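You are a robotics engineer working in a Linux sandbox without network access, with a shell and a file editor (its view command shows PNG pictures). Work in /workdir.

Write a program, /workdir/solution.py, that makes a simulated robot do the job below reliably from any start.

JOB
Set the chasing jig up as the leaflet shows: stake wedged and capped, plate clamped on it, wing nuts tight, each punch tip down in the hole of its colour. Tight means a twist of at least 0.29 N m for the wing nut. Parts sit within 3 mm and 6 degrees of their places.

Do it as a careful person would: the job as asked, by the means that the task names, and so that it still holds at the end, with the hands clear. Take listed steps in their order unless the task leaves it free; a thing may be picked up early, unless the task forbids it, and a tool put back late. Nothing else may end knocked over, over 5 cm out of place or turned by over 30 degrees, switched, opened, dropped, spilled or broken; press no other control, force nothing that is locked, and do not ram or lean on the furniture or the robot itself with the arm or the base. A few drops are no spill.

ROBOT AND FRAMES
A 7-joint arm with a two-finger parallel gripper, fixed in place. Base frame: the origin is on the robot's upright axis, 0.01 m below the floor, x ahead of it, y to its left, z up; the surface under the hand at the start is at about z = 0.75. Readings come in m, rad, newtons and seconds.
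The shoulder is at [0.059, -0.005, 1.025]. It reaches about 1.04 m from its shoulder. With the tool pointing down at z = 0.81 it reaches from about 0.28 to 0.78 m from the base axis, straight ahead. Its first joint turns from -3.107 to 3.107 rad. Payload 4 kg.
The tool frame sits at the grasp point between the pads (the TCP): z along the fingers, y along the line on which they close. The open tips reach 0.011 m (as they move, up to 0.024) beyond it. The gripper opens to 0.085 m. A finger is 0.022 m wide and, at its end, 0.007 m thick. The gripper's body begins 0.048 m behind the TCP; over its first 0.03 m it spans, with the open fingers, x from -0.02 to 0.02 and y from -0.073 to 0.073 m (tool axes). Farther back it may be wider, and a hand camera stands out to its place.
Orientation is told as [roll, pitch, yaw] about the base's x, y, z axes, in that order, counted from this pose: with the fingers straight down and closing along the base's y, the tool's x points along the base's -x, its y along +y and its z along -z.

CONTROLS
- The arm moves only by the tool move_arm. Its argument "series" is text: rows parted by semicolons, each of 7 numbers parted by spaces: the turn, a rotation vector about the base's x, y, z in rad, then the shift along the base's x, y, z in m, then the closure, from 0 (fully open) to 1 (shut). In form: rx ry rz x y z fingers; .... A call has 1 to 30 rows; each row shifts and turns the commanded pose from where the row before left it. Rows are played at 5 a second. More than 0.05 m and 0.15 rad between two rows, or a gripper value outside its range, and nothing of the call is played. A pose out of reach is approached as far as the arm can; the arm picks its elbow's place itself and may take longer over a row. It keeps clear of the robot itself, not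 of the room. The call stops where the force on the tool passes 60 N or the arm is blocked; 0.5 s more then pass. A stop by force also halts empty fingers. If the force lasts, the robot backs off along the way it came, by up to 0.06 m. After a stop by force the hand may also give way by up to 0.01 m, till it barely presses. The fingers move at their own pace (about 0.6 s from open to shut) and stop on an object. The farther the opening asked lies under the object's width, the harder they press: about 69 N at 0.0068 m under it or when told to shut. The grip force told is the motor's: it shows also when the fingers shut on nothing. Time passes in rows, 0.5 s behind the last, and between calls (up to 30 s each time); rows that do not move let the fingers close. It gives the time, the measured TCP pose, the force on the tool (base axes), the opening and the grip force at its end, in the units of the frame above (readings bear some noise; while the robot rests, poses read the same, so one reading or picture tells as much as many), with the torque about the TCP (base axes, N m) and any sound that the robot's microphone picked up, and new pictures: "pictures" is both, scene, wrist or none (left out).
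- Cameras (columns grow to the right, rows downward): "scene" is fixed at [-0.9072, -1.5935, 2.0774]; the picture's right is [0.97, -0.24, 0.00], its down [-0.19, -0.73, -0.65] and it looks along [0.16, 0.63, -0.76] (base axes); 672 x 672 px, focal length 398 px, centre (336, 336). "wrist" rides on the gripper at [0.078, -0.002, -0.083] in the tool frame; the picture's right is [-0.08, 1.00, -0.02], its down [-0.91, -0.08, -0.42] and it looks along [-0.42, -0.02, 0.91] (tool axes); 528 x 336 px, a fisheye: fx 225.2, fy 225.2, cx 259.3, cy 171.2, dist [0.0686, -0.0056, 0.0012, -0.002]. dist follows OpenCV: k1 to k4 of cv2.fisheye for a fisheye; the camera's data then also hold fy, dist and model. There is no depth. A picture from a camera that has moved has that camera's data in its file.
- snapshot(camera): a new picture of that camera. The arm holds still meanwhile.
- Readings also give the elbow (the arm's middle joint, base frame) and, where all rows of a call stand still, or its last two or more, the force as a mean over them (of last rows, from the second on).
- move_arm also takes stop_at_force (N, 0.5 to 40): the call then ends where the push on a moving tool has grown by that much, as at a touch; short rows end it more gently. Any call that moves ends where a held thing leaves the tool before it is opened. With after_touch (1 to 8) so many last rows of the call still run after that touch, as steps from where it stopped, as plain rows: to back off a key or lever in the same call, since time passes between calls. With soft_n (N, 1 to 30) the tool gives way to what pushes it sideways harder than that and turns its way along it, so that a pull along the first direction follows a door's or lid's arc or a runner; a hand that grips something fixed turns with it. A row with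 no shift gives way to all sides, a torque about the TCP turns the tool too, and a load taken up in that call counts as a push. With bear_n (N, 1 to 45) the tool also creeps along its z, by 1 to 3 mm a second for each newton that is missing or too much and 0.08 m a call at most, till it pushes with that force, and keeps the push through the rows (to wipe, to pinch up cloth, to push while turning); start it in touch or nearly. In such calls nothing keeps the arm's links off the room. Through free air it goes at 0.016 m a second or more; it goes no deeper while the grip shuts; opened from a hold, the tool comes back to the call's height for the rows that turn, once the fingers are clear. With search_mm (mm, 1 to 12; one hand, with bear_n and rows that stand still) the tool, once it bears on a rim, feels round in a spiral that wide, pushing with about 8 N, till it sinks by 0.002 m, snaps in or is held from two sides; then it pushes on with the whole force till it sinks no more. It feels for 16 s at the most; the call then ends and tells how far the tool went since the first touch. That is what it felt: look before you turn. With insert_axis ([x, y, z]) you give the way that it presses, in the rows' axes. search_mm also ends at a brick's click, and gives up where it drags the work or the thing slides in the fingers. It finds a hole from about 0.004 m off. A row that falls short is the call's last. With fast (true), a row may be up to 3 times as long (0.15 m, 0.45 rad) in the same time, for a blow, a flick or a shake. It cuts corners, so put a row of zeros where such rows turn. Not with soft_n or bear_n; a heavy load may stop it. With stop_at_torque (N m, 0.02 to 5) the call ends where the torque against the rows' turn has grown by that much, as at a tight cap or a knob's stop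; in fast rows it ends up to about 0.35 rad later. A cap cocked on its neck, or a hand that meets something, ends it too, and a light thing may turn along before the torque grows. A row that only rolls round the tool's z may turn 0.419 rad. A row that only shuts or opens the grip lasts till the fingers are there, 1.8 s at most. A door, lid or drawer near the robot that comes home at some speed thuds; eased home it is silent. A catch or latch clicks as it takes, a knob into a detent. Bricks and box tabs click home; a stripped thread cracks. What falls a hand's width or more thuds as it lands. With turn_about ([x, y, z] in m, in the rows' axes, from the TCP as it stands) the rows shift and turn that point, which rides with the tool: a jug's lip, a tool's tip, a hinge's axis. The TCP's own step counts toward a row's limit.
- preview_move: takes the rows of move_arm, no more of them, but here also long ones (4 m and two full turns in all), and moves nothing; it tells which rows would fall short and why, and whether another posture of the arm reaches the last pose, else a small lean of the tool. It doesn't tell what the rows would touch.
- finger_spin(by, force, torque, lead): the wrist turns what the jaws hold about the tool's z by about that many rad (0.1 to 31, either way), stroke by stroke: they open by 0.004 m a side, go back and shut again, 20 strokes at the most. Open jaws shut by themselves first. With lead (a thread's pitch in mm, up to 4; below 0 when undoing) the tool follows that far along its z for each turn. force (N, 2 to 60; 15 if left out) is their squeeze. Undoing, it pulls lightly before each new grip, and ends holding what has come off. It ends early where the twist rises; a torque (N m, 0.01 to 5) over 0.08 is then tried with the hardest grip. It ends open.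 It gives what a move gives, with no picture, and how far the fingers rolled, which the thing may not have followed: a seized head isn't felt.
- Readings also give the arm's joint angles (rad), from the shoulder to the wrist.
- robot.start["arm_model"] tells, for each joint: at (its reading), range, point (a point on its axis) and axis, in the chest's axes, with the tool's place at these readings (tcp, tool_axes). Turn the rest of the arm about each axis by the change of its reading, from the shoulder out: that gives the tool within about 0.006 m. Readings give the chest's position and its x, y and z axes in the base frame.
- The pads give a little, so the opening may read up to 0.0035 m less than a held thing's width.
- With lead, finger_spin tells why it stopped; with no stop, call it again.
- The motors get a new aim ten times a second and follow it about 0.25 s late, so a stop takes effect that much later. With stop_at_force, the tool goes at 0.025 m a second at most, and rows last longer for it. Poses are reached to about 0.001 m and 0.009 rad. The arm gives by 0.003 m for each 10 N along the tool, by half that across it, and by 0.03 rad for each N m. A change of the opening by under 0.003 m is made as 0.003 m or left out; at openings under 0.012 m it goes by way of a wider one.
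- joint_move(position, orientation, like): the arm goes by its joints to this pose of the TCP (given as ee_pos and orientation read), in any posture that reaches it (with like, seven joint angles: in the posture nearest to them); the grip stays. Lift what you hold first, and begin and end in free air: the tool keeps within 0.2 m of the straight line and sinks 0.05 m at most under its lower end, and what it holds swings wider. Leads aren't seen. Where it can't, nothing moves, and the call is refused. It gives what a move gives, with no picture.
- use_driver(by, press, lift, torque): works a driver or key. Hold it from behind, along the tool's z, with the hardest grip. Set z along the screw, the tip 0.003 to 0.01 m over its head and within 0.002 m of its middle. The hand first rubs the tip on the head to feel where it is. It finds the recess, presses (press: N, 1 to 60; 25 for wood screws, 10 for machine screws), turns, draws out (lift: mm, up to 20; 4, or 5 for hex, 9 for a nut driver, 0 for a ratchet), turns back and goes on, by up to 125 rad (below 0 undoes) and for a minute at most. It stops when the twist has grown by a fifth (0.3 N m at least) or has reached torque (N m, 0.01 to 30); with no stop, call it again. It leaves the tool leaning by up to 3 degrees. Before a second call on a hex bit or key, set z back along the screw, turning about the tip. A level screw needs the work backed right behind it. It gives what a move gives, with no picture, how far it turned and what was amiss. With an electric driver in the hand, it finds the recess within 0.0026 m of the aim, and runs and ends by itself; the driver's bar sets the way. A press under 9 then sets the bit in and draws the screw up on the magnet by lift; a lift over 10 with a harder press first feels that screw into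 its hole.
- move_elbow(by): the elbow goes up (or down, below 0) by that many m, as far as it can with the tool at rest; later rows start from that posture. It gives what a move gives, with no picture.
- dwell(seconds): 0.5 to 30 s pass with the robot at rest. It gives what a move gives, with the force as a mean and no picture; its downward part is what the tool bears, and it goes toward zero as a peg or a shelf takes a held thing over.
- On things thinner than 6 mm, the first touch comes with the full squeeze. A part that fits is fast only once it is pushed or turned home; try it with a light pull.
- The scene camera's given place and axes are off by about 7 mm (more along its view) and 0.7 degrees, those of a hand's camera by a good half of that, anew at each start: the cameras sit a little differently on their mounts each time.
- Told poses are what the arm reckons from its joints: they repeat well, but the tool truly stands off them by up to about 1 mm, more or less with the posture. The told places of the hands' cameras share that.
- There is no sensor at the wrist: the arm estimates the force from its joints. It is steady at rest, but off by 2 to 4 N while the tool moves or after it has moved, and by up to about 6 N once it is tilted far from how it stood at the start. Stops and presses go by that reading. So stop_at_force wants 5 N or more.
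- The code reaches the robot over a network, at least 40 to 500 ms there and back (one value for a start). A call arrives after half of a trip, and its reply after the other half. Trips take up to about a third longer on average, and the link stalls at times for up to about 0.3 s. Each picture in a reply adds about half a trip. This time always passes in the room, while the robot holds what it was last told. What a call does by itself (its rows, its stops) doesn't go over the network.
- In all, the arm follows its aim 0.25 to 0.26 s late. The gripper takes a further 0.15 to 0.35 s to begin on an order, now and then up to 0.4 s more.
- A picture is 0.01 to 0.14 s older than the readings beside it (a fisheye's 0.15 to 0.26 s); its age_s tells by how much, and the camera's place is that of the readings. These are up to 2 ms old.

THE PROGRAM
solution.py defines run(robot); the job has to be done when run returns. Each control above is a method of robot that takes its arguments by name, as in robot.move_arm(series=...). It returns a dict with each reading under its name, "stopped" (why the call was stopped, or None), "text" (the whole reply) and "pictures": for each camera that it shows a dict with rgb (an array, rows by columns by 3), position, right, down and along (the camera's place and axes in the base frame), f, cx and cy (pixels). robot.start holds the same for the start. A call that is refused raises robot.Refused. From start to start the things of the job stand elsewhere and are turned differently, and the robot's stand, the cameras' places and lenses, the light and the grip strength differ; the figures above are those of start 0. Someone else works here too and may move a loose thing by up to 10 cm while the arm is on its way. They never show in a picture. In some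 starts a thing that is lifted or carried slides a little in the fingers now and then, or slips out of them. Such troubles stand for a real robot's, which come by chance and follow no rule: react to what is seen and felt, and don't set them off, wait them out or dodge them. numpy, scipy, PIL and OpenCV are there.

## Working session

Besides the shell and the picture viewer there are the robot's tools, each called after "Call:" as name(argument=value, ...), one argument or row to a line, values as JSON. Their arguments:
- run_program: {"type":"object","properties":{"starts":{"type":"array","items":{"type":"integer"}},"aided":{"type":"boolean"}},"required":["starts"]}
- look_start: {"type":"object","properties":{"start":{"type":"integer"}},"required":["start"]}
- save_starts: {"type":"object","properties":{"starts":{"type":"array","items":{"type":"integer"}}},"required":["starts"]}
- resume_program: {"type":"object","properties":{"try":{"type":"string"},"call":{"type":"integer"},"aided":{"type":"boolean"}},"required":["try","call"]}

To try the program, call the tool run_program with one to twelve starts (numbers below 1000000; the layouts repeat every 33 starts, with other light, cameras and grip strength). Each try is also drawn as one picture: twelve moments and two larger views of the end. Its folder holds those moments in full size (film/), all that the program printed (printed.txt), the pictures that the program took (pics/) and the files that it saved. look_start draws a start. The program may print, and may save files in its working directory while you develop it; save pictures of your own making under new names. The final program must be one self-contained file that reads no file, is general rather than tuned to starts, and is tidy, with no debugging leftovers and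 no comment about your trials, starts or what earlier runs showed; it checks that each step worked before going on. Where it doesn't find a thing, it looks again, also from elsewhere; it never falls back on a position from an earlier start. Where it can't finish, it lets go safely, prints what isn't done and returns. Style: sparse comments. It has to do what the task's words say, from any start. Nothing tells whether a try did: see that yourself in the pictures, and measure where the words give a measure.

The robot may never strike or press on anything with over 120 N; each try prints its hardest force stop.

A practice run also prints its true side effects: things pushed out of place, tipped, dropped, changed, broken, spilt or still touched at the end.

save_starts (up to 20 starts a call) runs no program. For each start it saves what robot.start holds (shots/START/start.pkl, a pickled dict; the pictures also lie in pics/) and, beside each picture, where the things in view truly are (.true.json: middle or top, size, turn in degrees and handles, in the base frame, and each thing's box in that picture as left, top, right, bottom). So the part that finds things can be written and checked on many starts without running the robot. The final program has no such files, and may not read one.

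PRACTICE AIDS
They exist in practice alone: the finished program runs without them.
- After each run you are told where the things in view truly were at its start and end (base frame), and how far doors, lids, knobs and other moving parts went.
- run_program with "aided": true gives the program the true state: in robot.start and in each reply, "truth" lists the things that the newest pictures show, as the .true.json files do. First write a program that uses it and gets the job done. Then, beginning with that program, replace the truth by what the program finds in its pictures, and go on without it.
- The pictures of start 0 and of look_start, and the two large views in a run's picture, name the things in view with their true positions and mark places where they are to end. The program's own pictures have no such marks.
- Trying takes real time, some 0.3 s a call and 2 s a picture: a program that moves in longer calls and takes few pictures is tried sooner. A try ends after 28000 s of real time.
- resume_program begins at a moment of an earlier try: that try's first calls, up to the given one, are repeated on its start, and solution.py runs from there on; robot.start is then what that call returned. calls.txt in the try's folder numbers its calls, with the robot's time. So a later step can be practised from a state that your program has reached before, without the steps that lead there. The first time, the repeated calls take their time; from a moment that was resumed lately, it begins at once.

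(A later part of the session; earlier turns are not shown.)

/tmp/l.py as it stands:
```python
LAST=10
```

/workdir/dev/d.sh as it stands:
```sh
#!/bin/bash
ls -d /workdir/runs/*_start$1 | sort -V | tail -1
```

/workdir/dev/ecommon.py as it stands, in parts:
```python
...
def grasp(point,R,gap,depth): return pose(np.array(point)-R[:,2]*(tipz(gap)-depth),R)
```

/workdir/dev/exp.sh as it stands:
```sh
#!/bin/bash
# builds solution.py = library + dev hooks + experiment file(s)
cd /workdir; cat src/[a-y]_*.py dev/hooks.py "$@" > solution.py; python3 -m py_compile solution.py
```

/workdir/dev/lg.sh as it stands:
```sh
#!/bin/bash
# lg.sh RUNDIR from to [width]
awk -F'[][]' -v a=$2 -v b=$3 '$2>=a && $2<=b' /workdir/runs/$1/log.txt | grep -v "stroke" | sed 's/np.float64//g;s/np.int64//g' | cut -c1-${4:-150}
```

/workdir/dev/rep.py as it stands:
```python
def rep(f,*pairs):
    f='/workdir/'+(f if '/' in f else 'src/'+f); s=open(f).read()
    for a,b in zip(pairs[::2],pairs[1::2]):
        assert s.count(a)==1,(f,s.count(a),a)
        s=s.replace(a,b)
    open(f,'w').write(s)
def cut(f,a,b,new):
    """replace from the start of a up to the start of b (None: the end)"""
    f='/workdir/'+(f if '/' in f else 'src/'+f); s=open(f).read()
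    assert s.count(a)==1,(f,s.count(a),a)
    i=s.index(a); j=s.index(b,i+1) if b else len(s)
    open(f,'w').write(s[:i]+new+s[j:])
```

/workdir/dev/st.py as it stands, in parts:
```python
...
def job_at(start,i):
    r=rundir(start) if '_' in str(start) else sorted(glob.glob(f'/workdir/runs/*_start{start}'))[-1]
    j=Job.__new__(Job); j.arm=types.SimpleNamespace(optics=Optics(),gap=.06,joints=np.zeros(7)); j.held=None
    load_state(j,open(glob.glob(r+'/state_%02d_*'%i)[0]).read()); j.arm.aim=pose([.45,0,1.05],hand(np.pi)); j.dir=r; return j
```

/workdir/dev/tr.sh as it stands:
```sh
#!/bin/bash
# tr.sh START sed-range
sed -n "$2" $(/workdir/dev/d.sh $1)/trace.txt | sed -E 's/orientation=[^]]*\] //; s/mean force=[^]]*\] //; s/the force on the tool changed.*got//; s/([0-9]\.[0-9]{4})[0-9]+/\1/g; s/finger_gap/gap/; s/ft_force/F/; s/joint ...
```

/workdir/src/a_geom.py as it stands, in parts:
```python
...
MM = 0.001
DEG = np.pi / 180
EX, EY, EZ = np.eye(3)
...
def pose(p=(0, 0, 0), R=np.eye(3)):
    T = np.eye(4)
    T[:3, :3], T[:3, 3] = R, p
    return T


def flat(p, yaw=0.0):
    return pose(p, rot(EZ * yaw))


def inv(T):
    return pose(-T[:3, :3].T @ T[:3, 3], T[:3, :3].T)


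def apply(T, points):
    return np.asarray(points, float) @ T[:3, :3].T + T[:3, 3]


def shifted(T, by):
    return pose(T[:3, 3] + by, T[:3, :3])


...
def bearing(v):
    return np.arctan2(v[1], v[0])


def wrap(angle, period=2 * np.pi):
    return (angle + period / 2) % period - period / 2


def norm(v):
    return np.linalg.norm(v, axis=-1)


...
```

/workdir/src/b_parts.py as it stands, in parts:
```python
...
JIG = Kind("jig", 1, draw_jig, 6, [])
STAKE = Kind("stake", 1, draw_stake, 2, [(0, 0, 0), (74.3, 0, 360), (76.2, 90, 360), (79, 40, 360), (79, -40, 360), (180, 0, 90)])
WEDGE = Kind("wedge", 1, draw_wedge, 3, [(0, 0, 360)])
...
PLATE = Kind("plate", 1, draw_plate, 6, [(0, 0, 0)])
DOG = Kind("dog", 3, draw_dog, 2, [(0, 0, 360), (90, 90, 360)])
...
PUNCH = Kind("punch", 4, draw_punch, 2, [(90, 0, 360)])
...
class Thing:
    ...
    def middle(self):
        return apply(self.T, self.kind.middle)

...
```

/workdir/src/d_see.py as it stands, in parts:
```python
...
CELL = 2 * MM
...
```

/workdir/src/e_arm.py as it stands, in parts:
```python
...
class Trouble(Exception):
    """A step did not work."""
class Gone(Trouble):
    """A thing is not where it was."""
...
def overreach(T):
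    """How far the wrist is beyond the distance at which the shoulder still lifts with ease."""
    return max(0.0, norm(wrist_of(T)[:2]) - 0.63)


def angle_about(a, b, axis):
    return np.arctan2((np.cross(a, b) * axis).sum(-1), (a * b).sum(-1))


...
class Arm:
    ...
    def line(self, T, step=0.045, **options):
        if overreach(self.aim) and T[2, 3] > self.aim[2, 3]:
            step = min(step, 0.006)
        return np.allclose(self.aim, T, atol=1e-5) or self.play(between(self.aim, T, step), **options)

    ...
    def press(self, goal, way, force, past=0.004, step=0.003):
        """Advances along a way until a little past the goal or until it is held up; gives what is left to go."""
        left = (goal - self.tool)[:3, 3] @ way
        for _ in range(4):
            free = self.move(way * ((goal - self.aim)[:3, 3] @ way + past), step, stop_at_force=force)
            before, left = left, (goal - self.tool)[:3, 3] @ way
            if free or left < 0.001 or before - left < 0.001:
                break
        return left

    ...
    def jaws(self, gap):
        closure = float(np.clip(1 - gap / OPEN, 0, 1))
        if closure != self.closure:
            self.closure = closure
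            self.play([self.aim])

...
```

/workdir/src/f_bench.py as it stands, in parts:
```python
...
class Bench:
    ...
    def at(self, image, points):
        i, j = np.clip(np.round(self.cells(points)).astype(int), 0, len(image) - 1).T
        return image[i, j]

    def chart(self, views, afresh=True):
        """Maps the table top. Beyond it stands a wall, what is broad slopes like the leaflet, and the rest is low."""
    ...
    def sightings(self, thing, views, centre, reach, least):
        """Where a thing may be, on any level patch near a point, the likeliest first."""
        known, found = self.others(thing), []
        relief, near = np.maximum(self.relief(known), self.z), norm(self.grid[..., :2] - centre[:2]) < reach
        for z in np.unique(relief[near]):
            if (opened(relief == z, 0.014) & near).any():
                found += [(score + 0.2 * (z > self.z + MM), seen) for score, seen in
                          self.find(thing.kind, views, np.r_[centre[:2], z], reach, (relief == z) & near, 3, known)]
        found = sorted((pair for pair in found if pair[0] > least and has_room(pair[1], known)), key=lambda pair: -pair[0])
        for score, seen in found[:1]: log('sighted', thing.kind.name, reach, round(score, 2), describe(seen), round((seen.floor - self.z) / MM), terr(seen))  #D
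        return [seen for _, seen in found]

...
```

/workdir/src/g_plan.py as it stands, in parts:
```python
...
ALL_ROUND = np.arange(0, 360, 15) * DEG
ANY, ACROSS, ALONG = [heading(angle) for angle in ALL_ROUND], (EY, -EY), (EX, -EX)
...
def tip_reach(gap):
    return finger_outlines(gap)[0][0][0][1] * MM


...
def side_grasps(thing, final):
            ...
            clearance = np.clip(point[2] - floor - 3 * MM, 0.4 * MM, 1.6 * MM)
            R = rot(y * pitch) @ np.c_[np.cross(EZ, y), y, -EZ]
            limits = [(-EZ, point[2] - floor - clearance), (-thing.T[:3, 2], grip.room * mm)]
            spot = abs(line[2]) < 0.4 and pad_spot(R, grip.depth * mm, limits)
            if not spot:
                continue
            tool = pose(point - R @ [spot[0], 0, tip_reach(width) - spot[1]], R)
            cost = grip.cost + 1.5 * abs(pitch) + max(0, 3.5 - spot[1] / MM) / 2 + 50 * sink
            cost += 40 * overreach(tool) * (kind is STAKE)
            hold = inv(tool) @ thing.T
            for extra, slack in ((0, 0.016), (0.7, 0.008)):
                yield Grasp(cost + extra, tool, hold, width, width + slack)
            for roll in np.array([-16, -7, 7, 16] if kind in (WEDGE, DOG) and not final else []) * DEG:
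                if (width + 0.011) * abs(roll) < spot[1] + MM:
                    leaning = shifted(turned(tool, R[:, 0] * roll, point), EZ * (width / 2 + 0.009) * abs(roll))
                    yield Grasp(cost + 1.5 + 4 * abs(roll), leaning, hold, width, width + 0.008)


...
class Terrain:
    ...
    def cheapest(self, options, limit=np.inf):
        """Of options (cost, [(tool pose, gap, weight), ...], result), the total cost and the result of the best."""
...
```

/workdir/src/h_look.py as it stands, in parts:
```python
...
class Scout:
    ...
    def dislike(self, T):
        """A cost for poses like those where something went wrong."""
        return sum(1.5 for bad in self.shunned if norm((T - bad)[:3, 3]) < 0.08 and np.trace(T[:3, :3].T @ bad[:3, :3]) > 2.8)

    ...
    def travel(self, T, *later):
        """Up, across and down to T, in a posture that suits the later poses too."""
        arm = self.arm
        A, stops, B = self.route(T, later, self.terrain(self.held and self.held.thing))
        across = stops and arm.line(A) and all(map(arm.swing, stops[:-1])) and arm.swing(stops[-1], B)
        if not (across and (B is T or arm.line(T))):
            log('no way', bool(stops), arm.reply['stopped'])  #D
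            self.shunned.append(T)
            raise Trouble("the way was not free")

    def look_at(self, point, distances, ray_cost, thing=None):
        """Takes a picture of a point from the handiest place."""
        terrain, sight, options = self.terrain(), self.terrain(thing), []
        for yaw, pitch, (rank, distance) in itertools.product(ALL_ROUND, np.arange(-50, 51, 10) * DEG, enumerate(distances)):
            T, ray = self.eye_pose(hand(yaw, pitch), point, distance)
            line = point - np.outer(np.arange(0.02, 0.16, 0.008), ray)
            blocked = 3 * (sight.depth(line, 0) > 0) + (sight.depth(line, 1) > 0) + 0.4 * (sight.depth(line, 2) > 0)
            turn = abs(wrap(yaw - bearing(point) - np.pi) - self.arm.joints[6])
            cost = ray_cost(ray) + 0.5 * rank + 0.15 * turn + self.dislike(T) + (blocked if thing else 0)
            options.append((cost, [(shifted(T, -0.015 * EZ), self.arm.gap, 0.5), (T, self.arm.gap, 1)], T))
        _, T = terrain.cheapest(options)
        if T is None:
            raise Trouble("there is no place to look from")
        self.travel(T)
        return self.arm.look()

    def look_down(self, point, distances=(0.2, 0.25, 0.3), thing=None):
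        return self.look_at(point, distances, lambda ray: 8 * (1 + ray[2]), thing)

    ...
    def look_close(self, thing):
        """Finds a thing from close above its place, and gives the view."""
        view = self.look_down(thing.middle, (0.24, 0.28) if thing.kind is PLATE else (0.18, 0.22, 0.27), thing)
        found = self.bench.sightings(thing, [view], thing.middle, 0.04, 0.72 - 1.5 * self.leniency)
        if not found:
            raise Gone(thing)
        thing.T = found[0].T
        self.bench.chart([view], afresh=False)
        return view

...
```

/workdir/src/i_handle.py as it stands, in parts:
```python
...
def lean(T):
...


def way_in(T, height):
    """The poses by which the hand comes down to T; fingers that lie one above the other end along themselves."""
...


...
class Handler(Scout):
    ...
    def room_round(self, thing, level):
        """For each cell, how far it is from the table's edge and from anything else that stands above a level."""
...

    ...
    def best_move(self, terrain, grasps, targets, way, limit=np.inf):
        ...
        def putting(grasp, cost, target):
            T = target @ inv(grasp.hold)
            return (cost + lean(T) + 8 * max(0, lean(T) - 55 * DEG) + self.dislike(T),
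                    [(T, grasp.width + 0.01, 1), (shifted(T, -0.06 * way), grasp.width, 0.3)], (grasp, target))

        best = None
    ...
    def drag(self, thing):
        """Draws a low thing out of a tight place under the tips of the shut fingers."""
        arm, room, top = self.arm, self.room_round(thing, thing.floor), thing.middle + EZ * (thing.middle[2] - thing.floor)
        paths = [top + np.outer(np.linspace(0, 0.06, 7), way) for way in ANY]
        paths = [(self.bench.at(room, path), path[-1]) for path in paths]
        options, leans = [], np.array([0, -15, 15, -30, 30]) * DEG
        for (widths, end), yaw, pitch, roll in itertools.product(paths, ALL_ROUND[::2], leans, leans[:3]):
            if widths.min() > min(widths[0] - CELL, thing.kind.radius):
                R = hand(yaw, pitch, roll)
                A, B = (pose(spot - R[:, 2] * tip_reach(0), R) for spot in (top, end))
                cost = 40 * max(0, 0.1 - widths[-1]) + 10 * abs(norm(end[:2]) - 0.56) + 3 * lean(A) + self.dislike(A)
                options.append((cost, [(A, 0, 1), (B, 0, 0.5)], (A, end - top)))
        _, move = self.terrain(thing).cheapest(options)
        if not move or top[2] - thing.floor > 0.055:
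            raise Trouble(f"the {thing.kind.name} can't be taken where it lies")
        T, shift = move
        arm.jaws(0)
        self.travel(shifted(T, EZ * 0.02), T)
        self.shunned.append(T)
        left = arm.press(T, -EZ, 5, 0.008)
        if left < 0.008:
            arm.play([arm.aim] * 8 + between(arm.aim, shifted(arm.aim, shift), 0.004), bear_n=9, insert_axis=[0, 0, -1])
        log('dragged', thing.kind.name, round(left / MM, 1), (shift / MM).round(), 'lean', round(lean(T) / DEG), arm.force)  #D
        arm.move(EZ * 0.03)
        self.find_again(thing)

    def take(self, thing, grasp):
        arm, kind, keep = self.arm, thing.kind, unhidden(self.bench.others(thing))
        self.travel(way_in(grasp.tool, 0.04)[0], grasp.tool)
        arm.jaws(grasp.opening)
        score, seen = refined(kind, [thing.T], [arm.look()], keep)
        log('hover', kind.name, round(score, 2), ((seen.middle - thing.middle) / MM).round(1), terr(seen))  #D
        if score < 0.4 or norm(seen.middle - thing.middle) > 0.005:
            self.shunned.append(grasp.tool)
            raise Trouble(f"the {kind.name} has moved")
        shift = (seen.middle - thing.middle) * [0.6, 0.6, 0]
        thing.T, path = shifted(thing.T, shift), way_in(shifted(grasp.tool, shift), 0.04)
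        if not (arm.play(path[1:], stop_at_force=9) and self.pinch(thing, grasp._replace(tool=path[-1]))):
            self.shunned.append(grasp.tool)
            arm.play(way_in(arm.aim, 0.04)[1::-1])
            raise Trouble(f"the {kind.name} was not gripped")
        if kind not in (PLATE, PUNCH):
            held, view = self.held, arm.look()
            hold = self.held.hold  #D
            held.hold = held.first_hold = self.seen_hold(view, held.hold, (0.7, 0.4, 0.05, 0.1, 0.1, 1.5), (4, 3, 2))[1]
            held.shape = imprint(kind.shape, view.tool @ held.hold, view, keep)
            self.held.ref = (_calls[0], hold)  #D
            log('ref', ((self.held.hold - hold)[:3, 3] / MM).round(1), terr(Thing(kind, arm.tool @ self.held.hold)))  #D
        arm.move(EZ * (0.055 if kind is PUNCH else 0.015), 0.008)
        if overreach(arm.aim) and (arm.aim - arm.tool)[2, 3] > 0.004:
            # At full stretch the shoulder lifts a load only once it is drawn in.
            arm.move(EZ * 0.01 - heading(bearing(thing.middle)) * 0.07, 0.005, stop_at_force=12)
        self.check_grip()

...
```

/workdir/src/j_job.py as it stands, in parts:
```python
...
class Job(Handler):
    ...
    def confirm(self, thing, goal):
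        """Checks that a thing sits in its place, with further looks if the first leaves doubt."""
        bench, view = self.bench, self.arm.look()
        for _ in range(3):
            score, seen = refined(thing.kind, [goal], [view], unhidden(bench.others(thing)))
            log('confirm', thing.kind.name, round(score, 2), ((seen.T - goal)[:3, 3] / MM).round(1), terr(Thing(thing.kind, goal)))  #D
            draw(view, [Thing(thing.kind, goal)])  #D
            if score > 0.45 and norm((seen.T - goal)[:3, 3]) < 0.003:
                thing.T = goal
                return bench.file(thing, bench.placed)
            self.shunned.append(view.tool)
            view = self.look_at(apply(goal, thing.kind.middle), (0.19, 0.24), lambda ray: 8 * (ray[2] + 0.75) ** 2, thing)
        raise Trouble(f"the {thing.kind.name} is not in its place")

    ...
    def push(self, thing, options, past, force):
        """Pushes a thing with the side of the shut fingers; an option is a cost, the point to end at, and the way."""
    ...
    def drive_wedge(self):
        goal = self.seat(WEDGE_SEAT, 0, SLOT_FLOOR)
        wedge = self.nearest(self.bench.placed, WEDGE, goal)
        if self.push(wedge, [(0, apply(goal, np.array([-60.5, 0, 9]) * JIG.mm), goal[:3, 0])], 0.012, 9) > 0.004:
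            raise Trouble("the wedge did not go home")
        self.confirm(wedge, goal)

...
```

```bash
cd /workdir && python3 - <<'E'
exec(open('/workdir/dev/rep.py').read())
rep('e_arm.py','''def angle_about(a, b, axis):
''','''def wrist_turn(T):
    """Roughly the angle of the last joint."""
    return wrap(bearing(T[:3, 1]) - bearing(T[:3, 3]) + np.pi / 2)


def angle_about(a, b, axis):
''','''free = self.move(way * ((goal - self.aim)[:3, 3] @ way + past), step''','''free = self.move(way * max(0, (goal - self.aim)[:3, 3] @ way + past), step''')
rep('h_look.py','''            turn = abs(wrap(yaw - bearing(point) - np.pi) - self.arm.joints[6])
''','''            turn = abs(wrist_turn(T) - self.arm.joints[6])
''','(B is T or arm.line(T))','(B is T or arm.line(T, 0.022))')
cut('h_look.py','        view = self.look_down(thing.middle, (0.24, 0.28)','        self.bench.chart([view], afresh=False)','''        for _ in range(3):
            view = self.look_down(thing.middle, (0.24, 0.28) if thing.kind is PLATE else (0.18, 0.22, 0.27), thing)
            found = self.bench.sightings(thing, [view], thing.middle, 0.04, 0.72 - 1.5 * self.leniency)
            if not found:
                raise Gone(thing)
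            off, thing.T = norm(found[0].middle - thing.middle), found[0].T
            if off < 0.015:
                break
''')
rep('f_bench.py','score + 0.2 * (z > self.z + MM), seen)','score + 0.2 * (z > self.z + MM and thing.kind is not PUNCH), seen)')
rep('i_handle.py','''        self.travel(way_in(grasp.tool, 0.04)[0], grasp.tool)
''','''        arm.jaws(min(arm.gap, grasp.opening))
        self.travel(way_in(grasp.tool, 0.04)[0], grasp.tool)
''','''            raise Trouble(f"the {kind.name} has moved")
''','''            raise Trouble("the punch has moved") if kind is PUNCH else Gone(thing)
''','''            return (cost + lean(T) + 8 * max(0, lean(T) - 55 * DEG) + self.dislike(T),
                    [(T, grasp.width + 0.01, 1), (shifted(T, -0.06 * way), grasp.width, 0.3)], (grasp, target))
''','''            cost += lean(T) + 8 * max(0, lean(T) - 55 * DEG) + self.dislike(T) + 0.25 * abs(wrist_turn(T) - wrist_turn(grasp.tool))
            return cost, [(T, grasp.width + 0.01, 1), (shifted(T, -0.06 * way), grasp.width, 0.3)], (grasp, target)
''')
cut('i_handle.py','        """Draws a low thing out of a tight place','        if not move or top[2] - thing.floor','''        """Draws a low thing out of a tight place under the tips of the shut fingers; a punch goes lengthwise."""
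        arm, terrain, room = self.arm, self.terrain(thing), self.room_round(thing, thing.floor)
        top, leans, options = thing.middle + EZ * (thing.middle[2] - thing.floor), np.array([0, -12, 12, -27, 27]) * DEG, []
        starts = [(pose(top - R @ [aside, 0, tip_reach(0)], R), aside) for aside in (0, -0.007, 0.007)
                  for R in itertools.starmap(hand, itertools.product(ALL_ROUND, leans, leans[:3]))]
        starts = [(T, 3 * lean(T) + 150 * abs(aside) + self.dislike(T)) for T, aside in starts if terrain.cost(T, 0) < np.inf]
        for way, length in itertools.product(ANY, (0.06, 0.11, 0.16)):
            widths = self.bench.at(room, np.linspace(top, top + way * length, 16))
            rolls = thing.kind is PUNCH and abs(way @ thing.T[:3, 2]) < 0.96
            if widths.min() > min(widths[0] - CELL, thing.kind.radius) and not rolls:
                cost = 40 * max(0, 0.1 - widths[-1]) + 10 * abs(norm((top + way * length)[:2]) - 0.56) + 8 * length
                options += [(cost + extra, [(shifted(T, way * length * t), 0, 0.5) for t in (0, 1, 0.5)], (T, way * length))
                            for T, extra in starts]
        _, move = terrain.cheapest(options)
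''')
rep('j_job.py','''        if self.push(wedge, [(0, apply(goal, np.array([-60.5, 0, 9]) * JIG.mm), goal[:3, 0])], 0.012, 9) > 0.004:
''','''        if abs(self.push(wedge, [(0, apply(goal, np.array([-60.5, 0, 9]) * JIG.mm), goal[:3, 0])], 0.012, 9)) > 0.0045:
''')
rep('g_plan.py','''            cost += 40 * overreach(tool) * (kind is STAKE)
            hold = inv(tool) @ thing.T
''','''            hold = inv(tool) @ thing.T
            # The stake is heavy at full stretch, and the camera should see the wedge's tip.
            cost += 40 * overreach(tool) * (kind is STAKE) + 1.2 * (kind is WEDGE and hold[0, 0] < 0)
''')
E
cat > /tmp/t.py <<'E'
exec(open('/workdir/dev/st.py').read())
job=job_at('59_3000',17); b=job.bench
t=Thing(DOG,flat(np.array([0.45,0.2,b.z]),0.7)); b.loose.append(t)
job.arm.jaws=lambda g: 1/0
t0=time.time()
try: job.drag(t)
except ZeroDivisionError: print(time.time()-t0)
E
python3 /tmp/t.py; grep -c REFUSED runs/059_start3000/trace.txt; echo "LAST=18" > /tmp/l.py && dev/res.sh 059_start3000 17 /tmp/l.py
```

```text
1.426530122756958
0
runs/059_start3000/state_17_662.bin
```

Call:
resume_program(
  try="059_start3000",
  call=730,
  aided=true,
)

```text
start 3000: the program ran to its end; ended at 1760 s after 80 calls; force stops 0; side effects: none; picture: runs/060_start3000/film.png
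truly, at the start (base frame, m): round steel stake middle [0.305, 0.654, 0.775], turned 67.0 degrees; pale wedge middle [-0.096, 0.755, 0.749], turned -19.0 degrees; leather cap middle [0.057, 0.773, 0.748], turned -29.0 degrees; fish scale plate middle [0.04, 0.593, 0.748], turned 51.0 degrees; clamp dog middle [0.532, 0.219, 0.744], turned -99.0 degrees; clamp dog middle [0.295, 0.204, 0.744], turned 46.0 degrees; clamp dog middle [0.4, 0.306, 0.744], turned 151.0 degrees; red banded punch middle [0.578, 0.344, 0.791], turned 32.0 degrees; yellow banded punch middle [0.646, 0.297, 0.791], turned 105.0 degrees; green banded punch middle [0.612, 0.32, 0.791], turned 103.0 degrees; blue banded punch middle [0.545, 0.367, 0.791], turned 43.0 degrees; wing nut middle [0.694, 0.183, 0.747], turned 58.0 degrees; wing nut middle [0.533, 0.125, 0.747], turned 108.0 degrees; wing nut middle [0.463, 0.129, 0.747], turned -13.0 degrees; punch stand middle [0.595, 0.332, 0.764], turned -35.0 degrees
truly, at the end (base frame, m): fish scale plate middle [0.245, 0.449, 0.856], turned 21.0 degrees; clamp dog middle [0.269, 0.361, 0.87], turned -75.0 degrees; clamp dog middle [0.16, 0.471, 0.87], turned 165.0 degrees; clamp dog middle [0.311, 0.511, 0.87], turned 45.0 degrees; red banded punch middle [0.318, 0.306, 0.808], turned 0.0 degrees; yellow banded punch middle [0.646, 0.297, 0.791], turned 105.0 degrees; green banded punch middle [0.612, 0.32, 0.791], turned 103.0 degrees; blue banded punch middle [0.545, 0.367, 0.791], turned 43.0 degrees; wing nut middle [0.27, 0.36, 0.884], turned -152.0 degrees; wing nut middle [0.158, 0.472, 0.884], turned -131.0 degrees; wing nut middle [0.311, 0.512, 0.884], turned 36.0 degrees; stake keeper middle [0.171, 0.733, 0.758], turned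 7.0 degrees
The chasing jig is set up.
```

```bash
cd /workdir && dev/lg.sh 060_start3000 0 999 | grep -v END
```

```text
[0] ===== 17 rack punch 1 t 1576.2 cpu 1
[2] punch 0.04 [ 0.  0. -0. -0.] | err [ 32.4 -24.1  -0.5] yaw 12.4 tilt 0 blu
[20] stock [('keeper', (1.21)), ('punch stand', (1.17)), ('punch', (1)), ('punch', (2)), ('punch', None), ('punch', (3)), ('punch', (0))]
[20] TROUBLE the punch is not where it was
[22] sighted punch 0.04 0.95 rest 90/0 0 | err [ 0.9 -0.2  0.2] yaw -0.3 tilt 90 red
[22] plan punch inf
[28] dragged punch -0.5 [-55. -95.   0.] lean 0 [ 0.3 -1.7  8.4]
[33] sighted punch 0.16 0.89 rest 90/0 0 | err [ 2.1 -2.2  0.2] yaw 2.0 tilt 90 red
[36] sighted punch 0.04 0.98 rest 90/0 0 | err [ 0.6 -0.2  0.2] yaw 0.4 tilt 90 red
[38] sighted punch 0.04 0.97 rest 90/0 0 | err [ 0.7 -0.5  0.2] yaw 0.4 tilt 90 red
[38] plan punch 8.15
[38]   detour crosswise 1.23
[41] hover punch 0.81 [0.1 0.5 0. ] | err [0.9 0.1 0.2] yaw 0.3 tilt 90 red
[44] gripped punch 0.2 33.3 lean 0
[51] reseat punch 1.39 1.43 [0.2 0.3 0.8] [-0.   2.8  0.1] | err [ 0.9 -0.5  0.6] yaw -43.5 tilt 90 red gap 0.2
[52] set down 0.2
[56] sighted punch 0.04 0.97 rest 90/0 0 | err [ 0.4 -0.6  0.2] yaw 0.3 tilt 90 red
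[56] plan punch 2.81
[60] hover punch 0.96 [ 0.4 -0.5  0. ] | err [ 0.8 -1.1  0.2] yaw 0.4 tilt 90 red
[62] gripped punch 0.5 32.9 lean 40
[69] reseat punch 1.17 1.32 [-0.2 -0.4 -1.4] [-0.1 -1.2  0.1] | err [2.5 0.1 2.1] yaw -0.2 tilt 1 red gap 0.5
[69] jig shift [-0.  -0.3 -0. ] 0.78
[73] pressed 2.3 [0.7 0.3 2.3] [ 3.9 -1.5  1.8]
[76] confirm punch 0.92 [-1.1 -0.6  0. ] | err [ 1.9  0.  -1.1] yaw -0.2 tilt 1 red
[77] ===== end t 1753.9
```

```bash
cd /workdir && dev/lg.sh 059_start3008 160 200; dev/tr.sh 3008 '162,168p' 220; awk -F'[][]' '$2>=575 && $2<=625' runs/059_start3007/log.txt | cut -c1-170; dev/lg.sh 059_start3001 235 290 | grep -i "press\|confirm\|===\|reseat"; dev/exp.sh
```

```text
[162] gripped plate 0.3 77.7 lean 50
[164] no way True None
[164] TROUBLE the way was not free
[178] sighted plate 0.04 1.26 rest 0/0 0 
[178] plan plate 3.58
[182] hover plate 1.24 [-0.6  0.7  0. ] 
[185] gripped plate 0.3 78.0 lean 50
[195] plate  0.0019 [-0.0097  0.9397 -0.3418]
[196] plate down 0.8 [-0.6 -0.4 -0.5]
[199] ===== 7 centre the plate t 434.5 cpu 60
162 move_arm {'n': 1, 'd': [0.0, 0.0, 0.0], 'g': 0.0} -> ee_pos=[0.6022, 0.3342, 0.7831] F=[0.8, 0.4, 3.2] torque=[-0.25, -0.67, -0.33] gap=0.0043 g=77.7 q=[0.932, 0.984, 0.058, 1.642, 1.459, 0.735, 2.278] joints allow=[
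163 move_arm {'n': 2, 'd': [0.0, 0.0, 15.0], 'g': 0.0} -> ee_pos=[0.6023, 0.3342, 0.7974] F=[1.7, -0.7, 3.4] torque=[-0.22, -0.59, -0.44] gap=0.0036 g=76.6 q=[0.925, 0.955, 0.047, 1.642, 1.433, 0.744, 2.321] joints allow
164 move_arm {'n': 9, 'd': [0.0, 0.0, 380.0], 'g': 0.0} -> ee_pos=[0.6002, 0.3336, 1.1272] F=[1.0, 0.4, -0.5] torque=[-0.04, 0.13, -0.17] gap=0.0019 g=75.2 q=[0.302, 0.805, -1.3, 1.257, 1.6, 1.7, 3.06] out of reach=row 8
165 move_arm {'n': 3, 'd': [0.0, 0.0, 0.0], 'g': 0.0} -> ee_pos=[0.6, 0.3341, 1.1273] F=[0.8, 0.5, 0.3] torque=[-0.06, 0.15, -0.18] gap=0.0019 g=75.2 q=[0.304, 0.805, -1.297, 1.253, 1.599, 1.7, 3.061] joints allow=[6.109
166 joint_move {'position': [0.6006, 0.3337, 1.0561], 'orientation': [-0.8595, 0.0052, 1.3419], 'like': [0.3468, 0.6993, -0.9738, 1.4694, 1.4612, 1.4148, 2.9038]} -> ee_pos=[0.6009, 0.3338, 1.0564] F=[2.6, 0.0, 1.4] torq
167 joint_move {'position': [0.6011, 0.3339, 0.9851], 'orientation': [-0.8643, 0.0129, 1.3575], 'like': [0.4980, 0.6923, -0.6510, 1.5843, 1.4297, 1.1852, 2.7592]} -> ee_pos=[0.6008, 0.3343, 0.9845] F=[0.3, -0.4, -0.5] to
168 joint_move {'position': [0.6016, 0.3340, 0.9141], 'orientation': [-0.8618, 0.0136, 1.3468], 'like': [0.7021, 0.7451, -0.3064, 1.6399, 1.4063, 0.9744, 2.6061]} -> ee_pos=[0.6013, 0.3341, 0.9134] F=[0.3, -0.3, 0.5] tor
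[591] twists [ 0.    0.   -0.02  0.03  0.08  0.1   0.07  0.07  0.09  0.06  0.    0.03  0.09  0.06  0.05  0.08  0.15  0.1   0.06  0.13  0.11  0.09  0.09  0.04  0.06  0.03]
[592] borne 0.0
[594] on stud 0.63 [-0.2  0.1  4.9] 
[594] TROUBLE the wing nut is not tight
[599] on stud 0.6 [ 0.1 -0.   5.6] 
[602] stroke 2.2 True 0.0 15.5 [ 1.051 -0.73 ]
[607] stroke 3.1 True 0.02 15.5 [ 1.052 -0.738]
[612] stroke 3.1 True -0.02 15.2 [ 1.054 -0.723]
[617] stroke 3.1 True -0.02 14.4 [ 1.056 -0.733]
[622] stroke 3.1 True 0.23 14.4 [ 1.052 -0.726]
[235] reseat dog 1.7 1.72 [-0.4  0.4 -0.6] [ 0.  -0.  -0.1]  gap 0.2
[238] pressed 0.7 [0.2 0.4 0.7] [ 0.  -2.2  5.3]
[241] confirm dog 0.99 [-0.4  1.   0. ] 
[241] ===== 10 set dog 3 t 544.7 cpu 62
[260] reseat dog 1.6 1.62 [ 0.  -0.2  0.1] [-0.  0.  0.]  gap 0.2
[263] pressed 0.9 [0.4 0.3 0.9] [-1.7  0.   6.2]
[266] confirm dog 0.67 [0.5 0.6 0. ] 
[266] ===== 11 start wing nut 1 t 585.4 cpu 63
[287] reseat wing nut 1.6 1.66 [ 0.5 -0.3 -0.6] [-0.  -0.3  0. ]  gap 0.2
```

```bash
cd /workdir && dev/exp.sh && grep -n "^STATE\|^LAST" solution.py
```

```text
2033:STATE=None
2038:LAST=99
```

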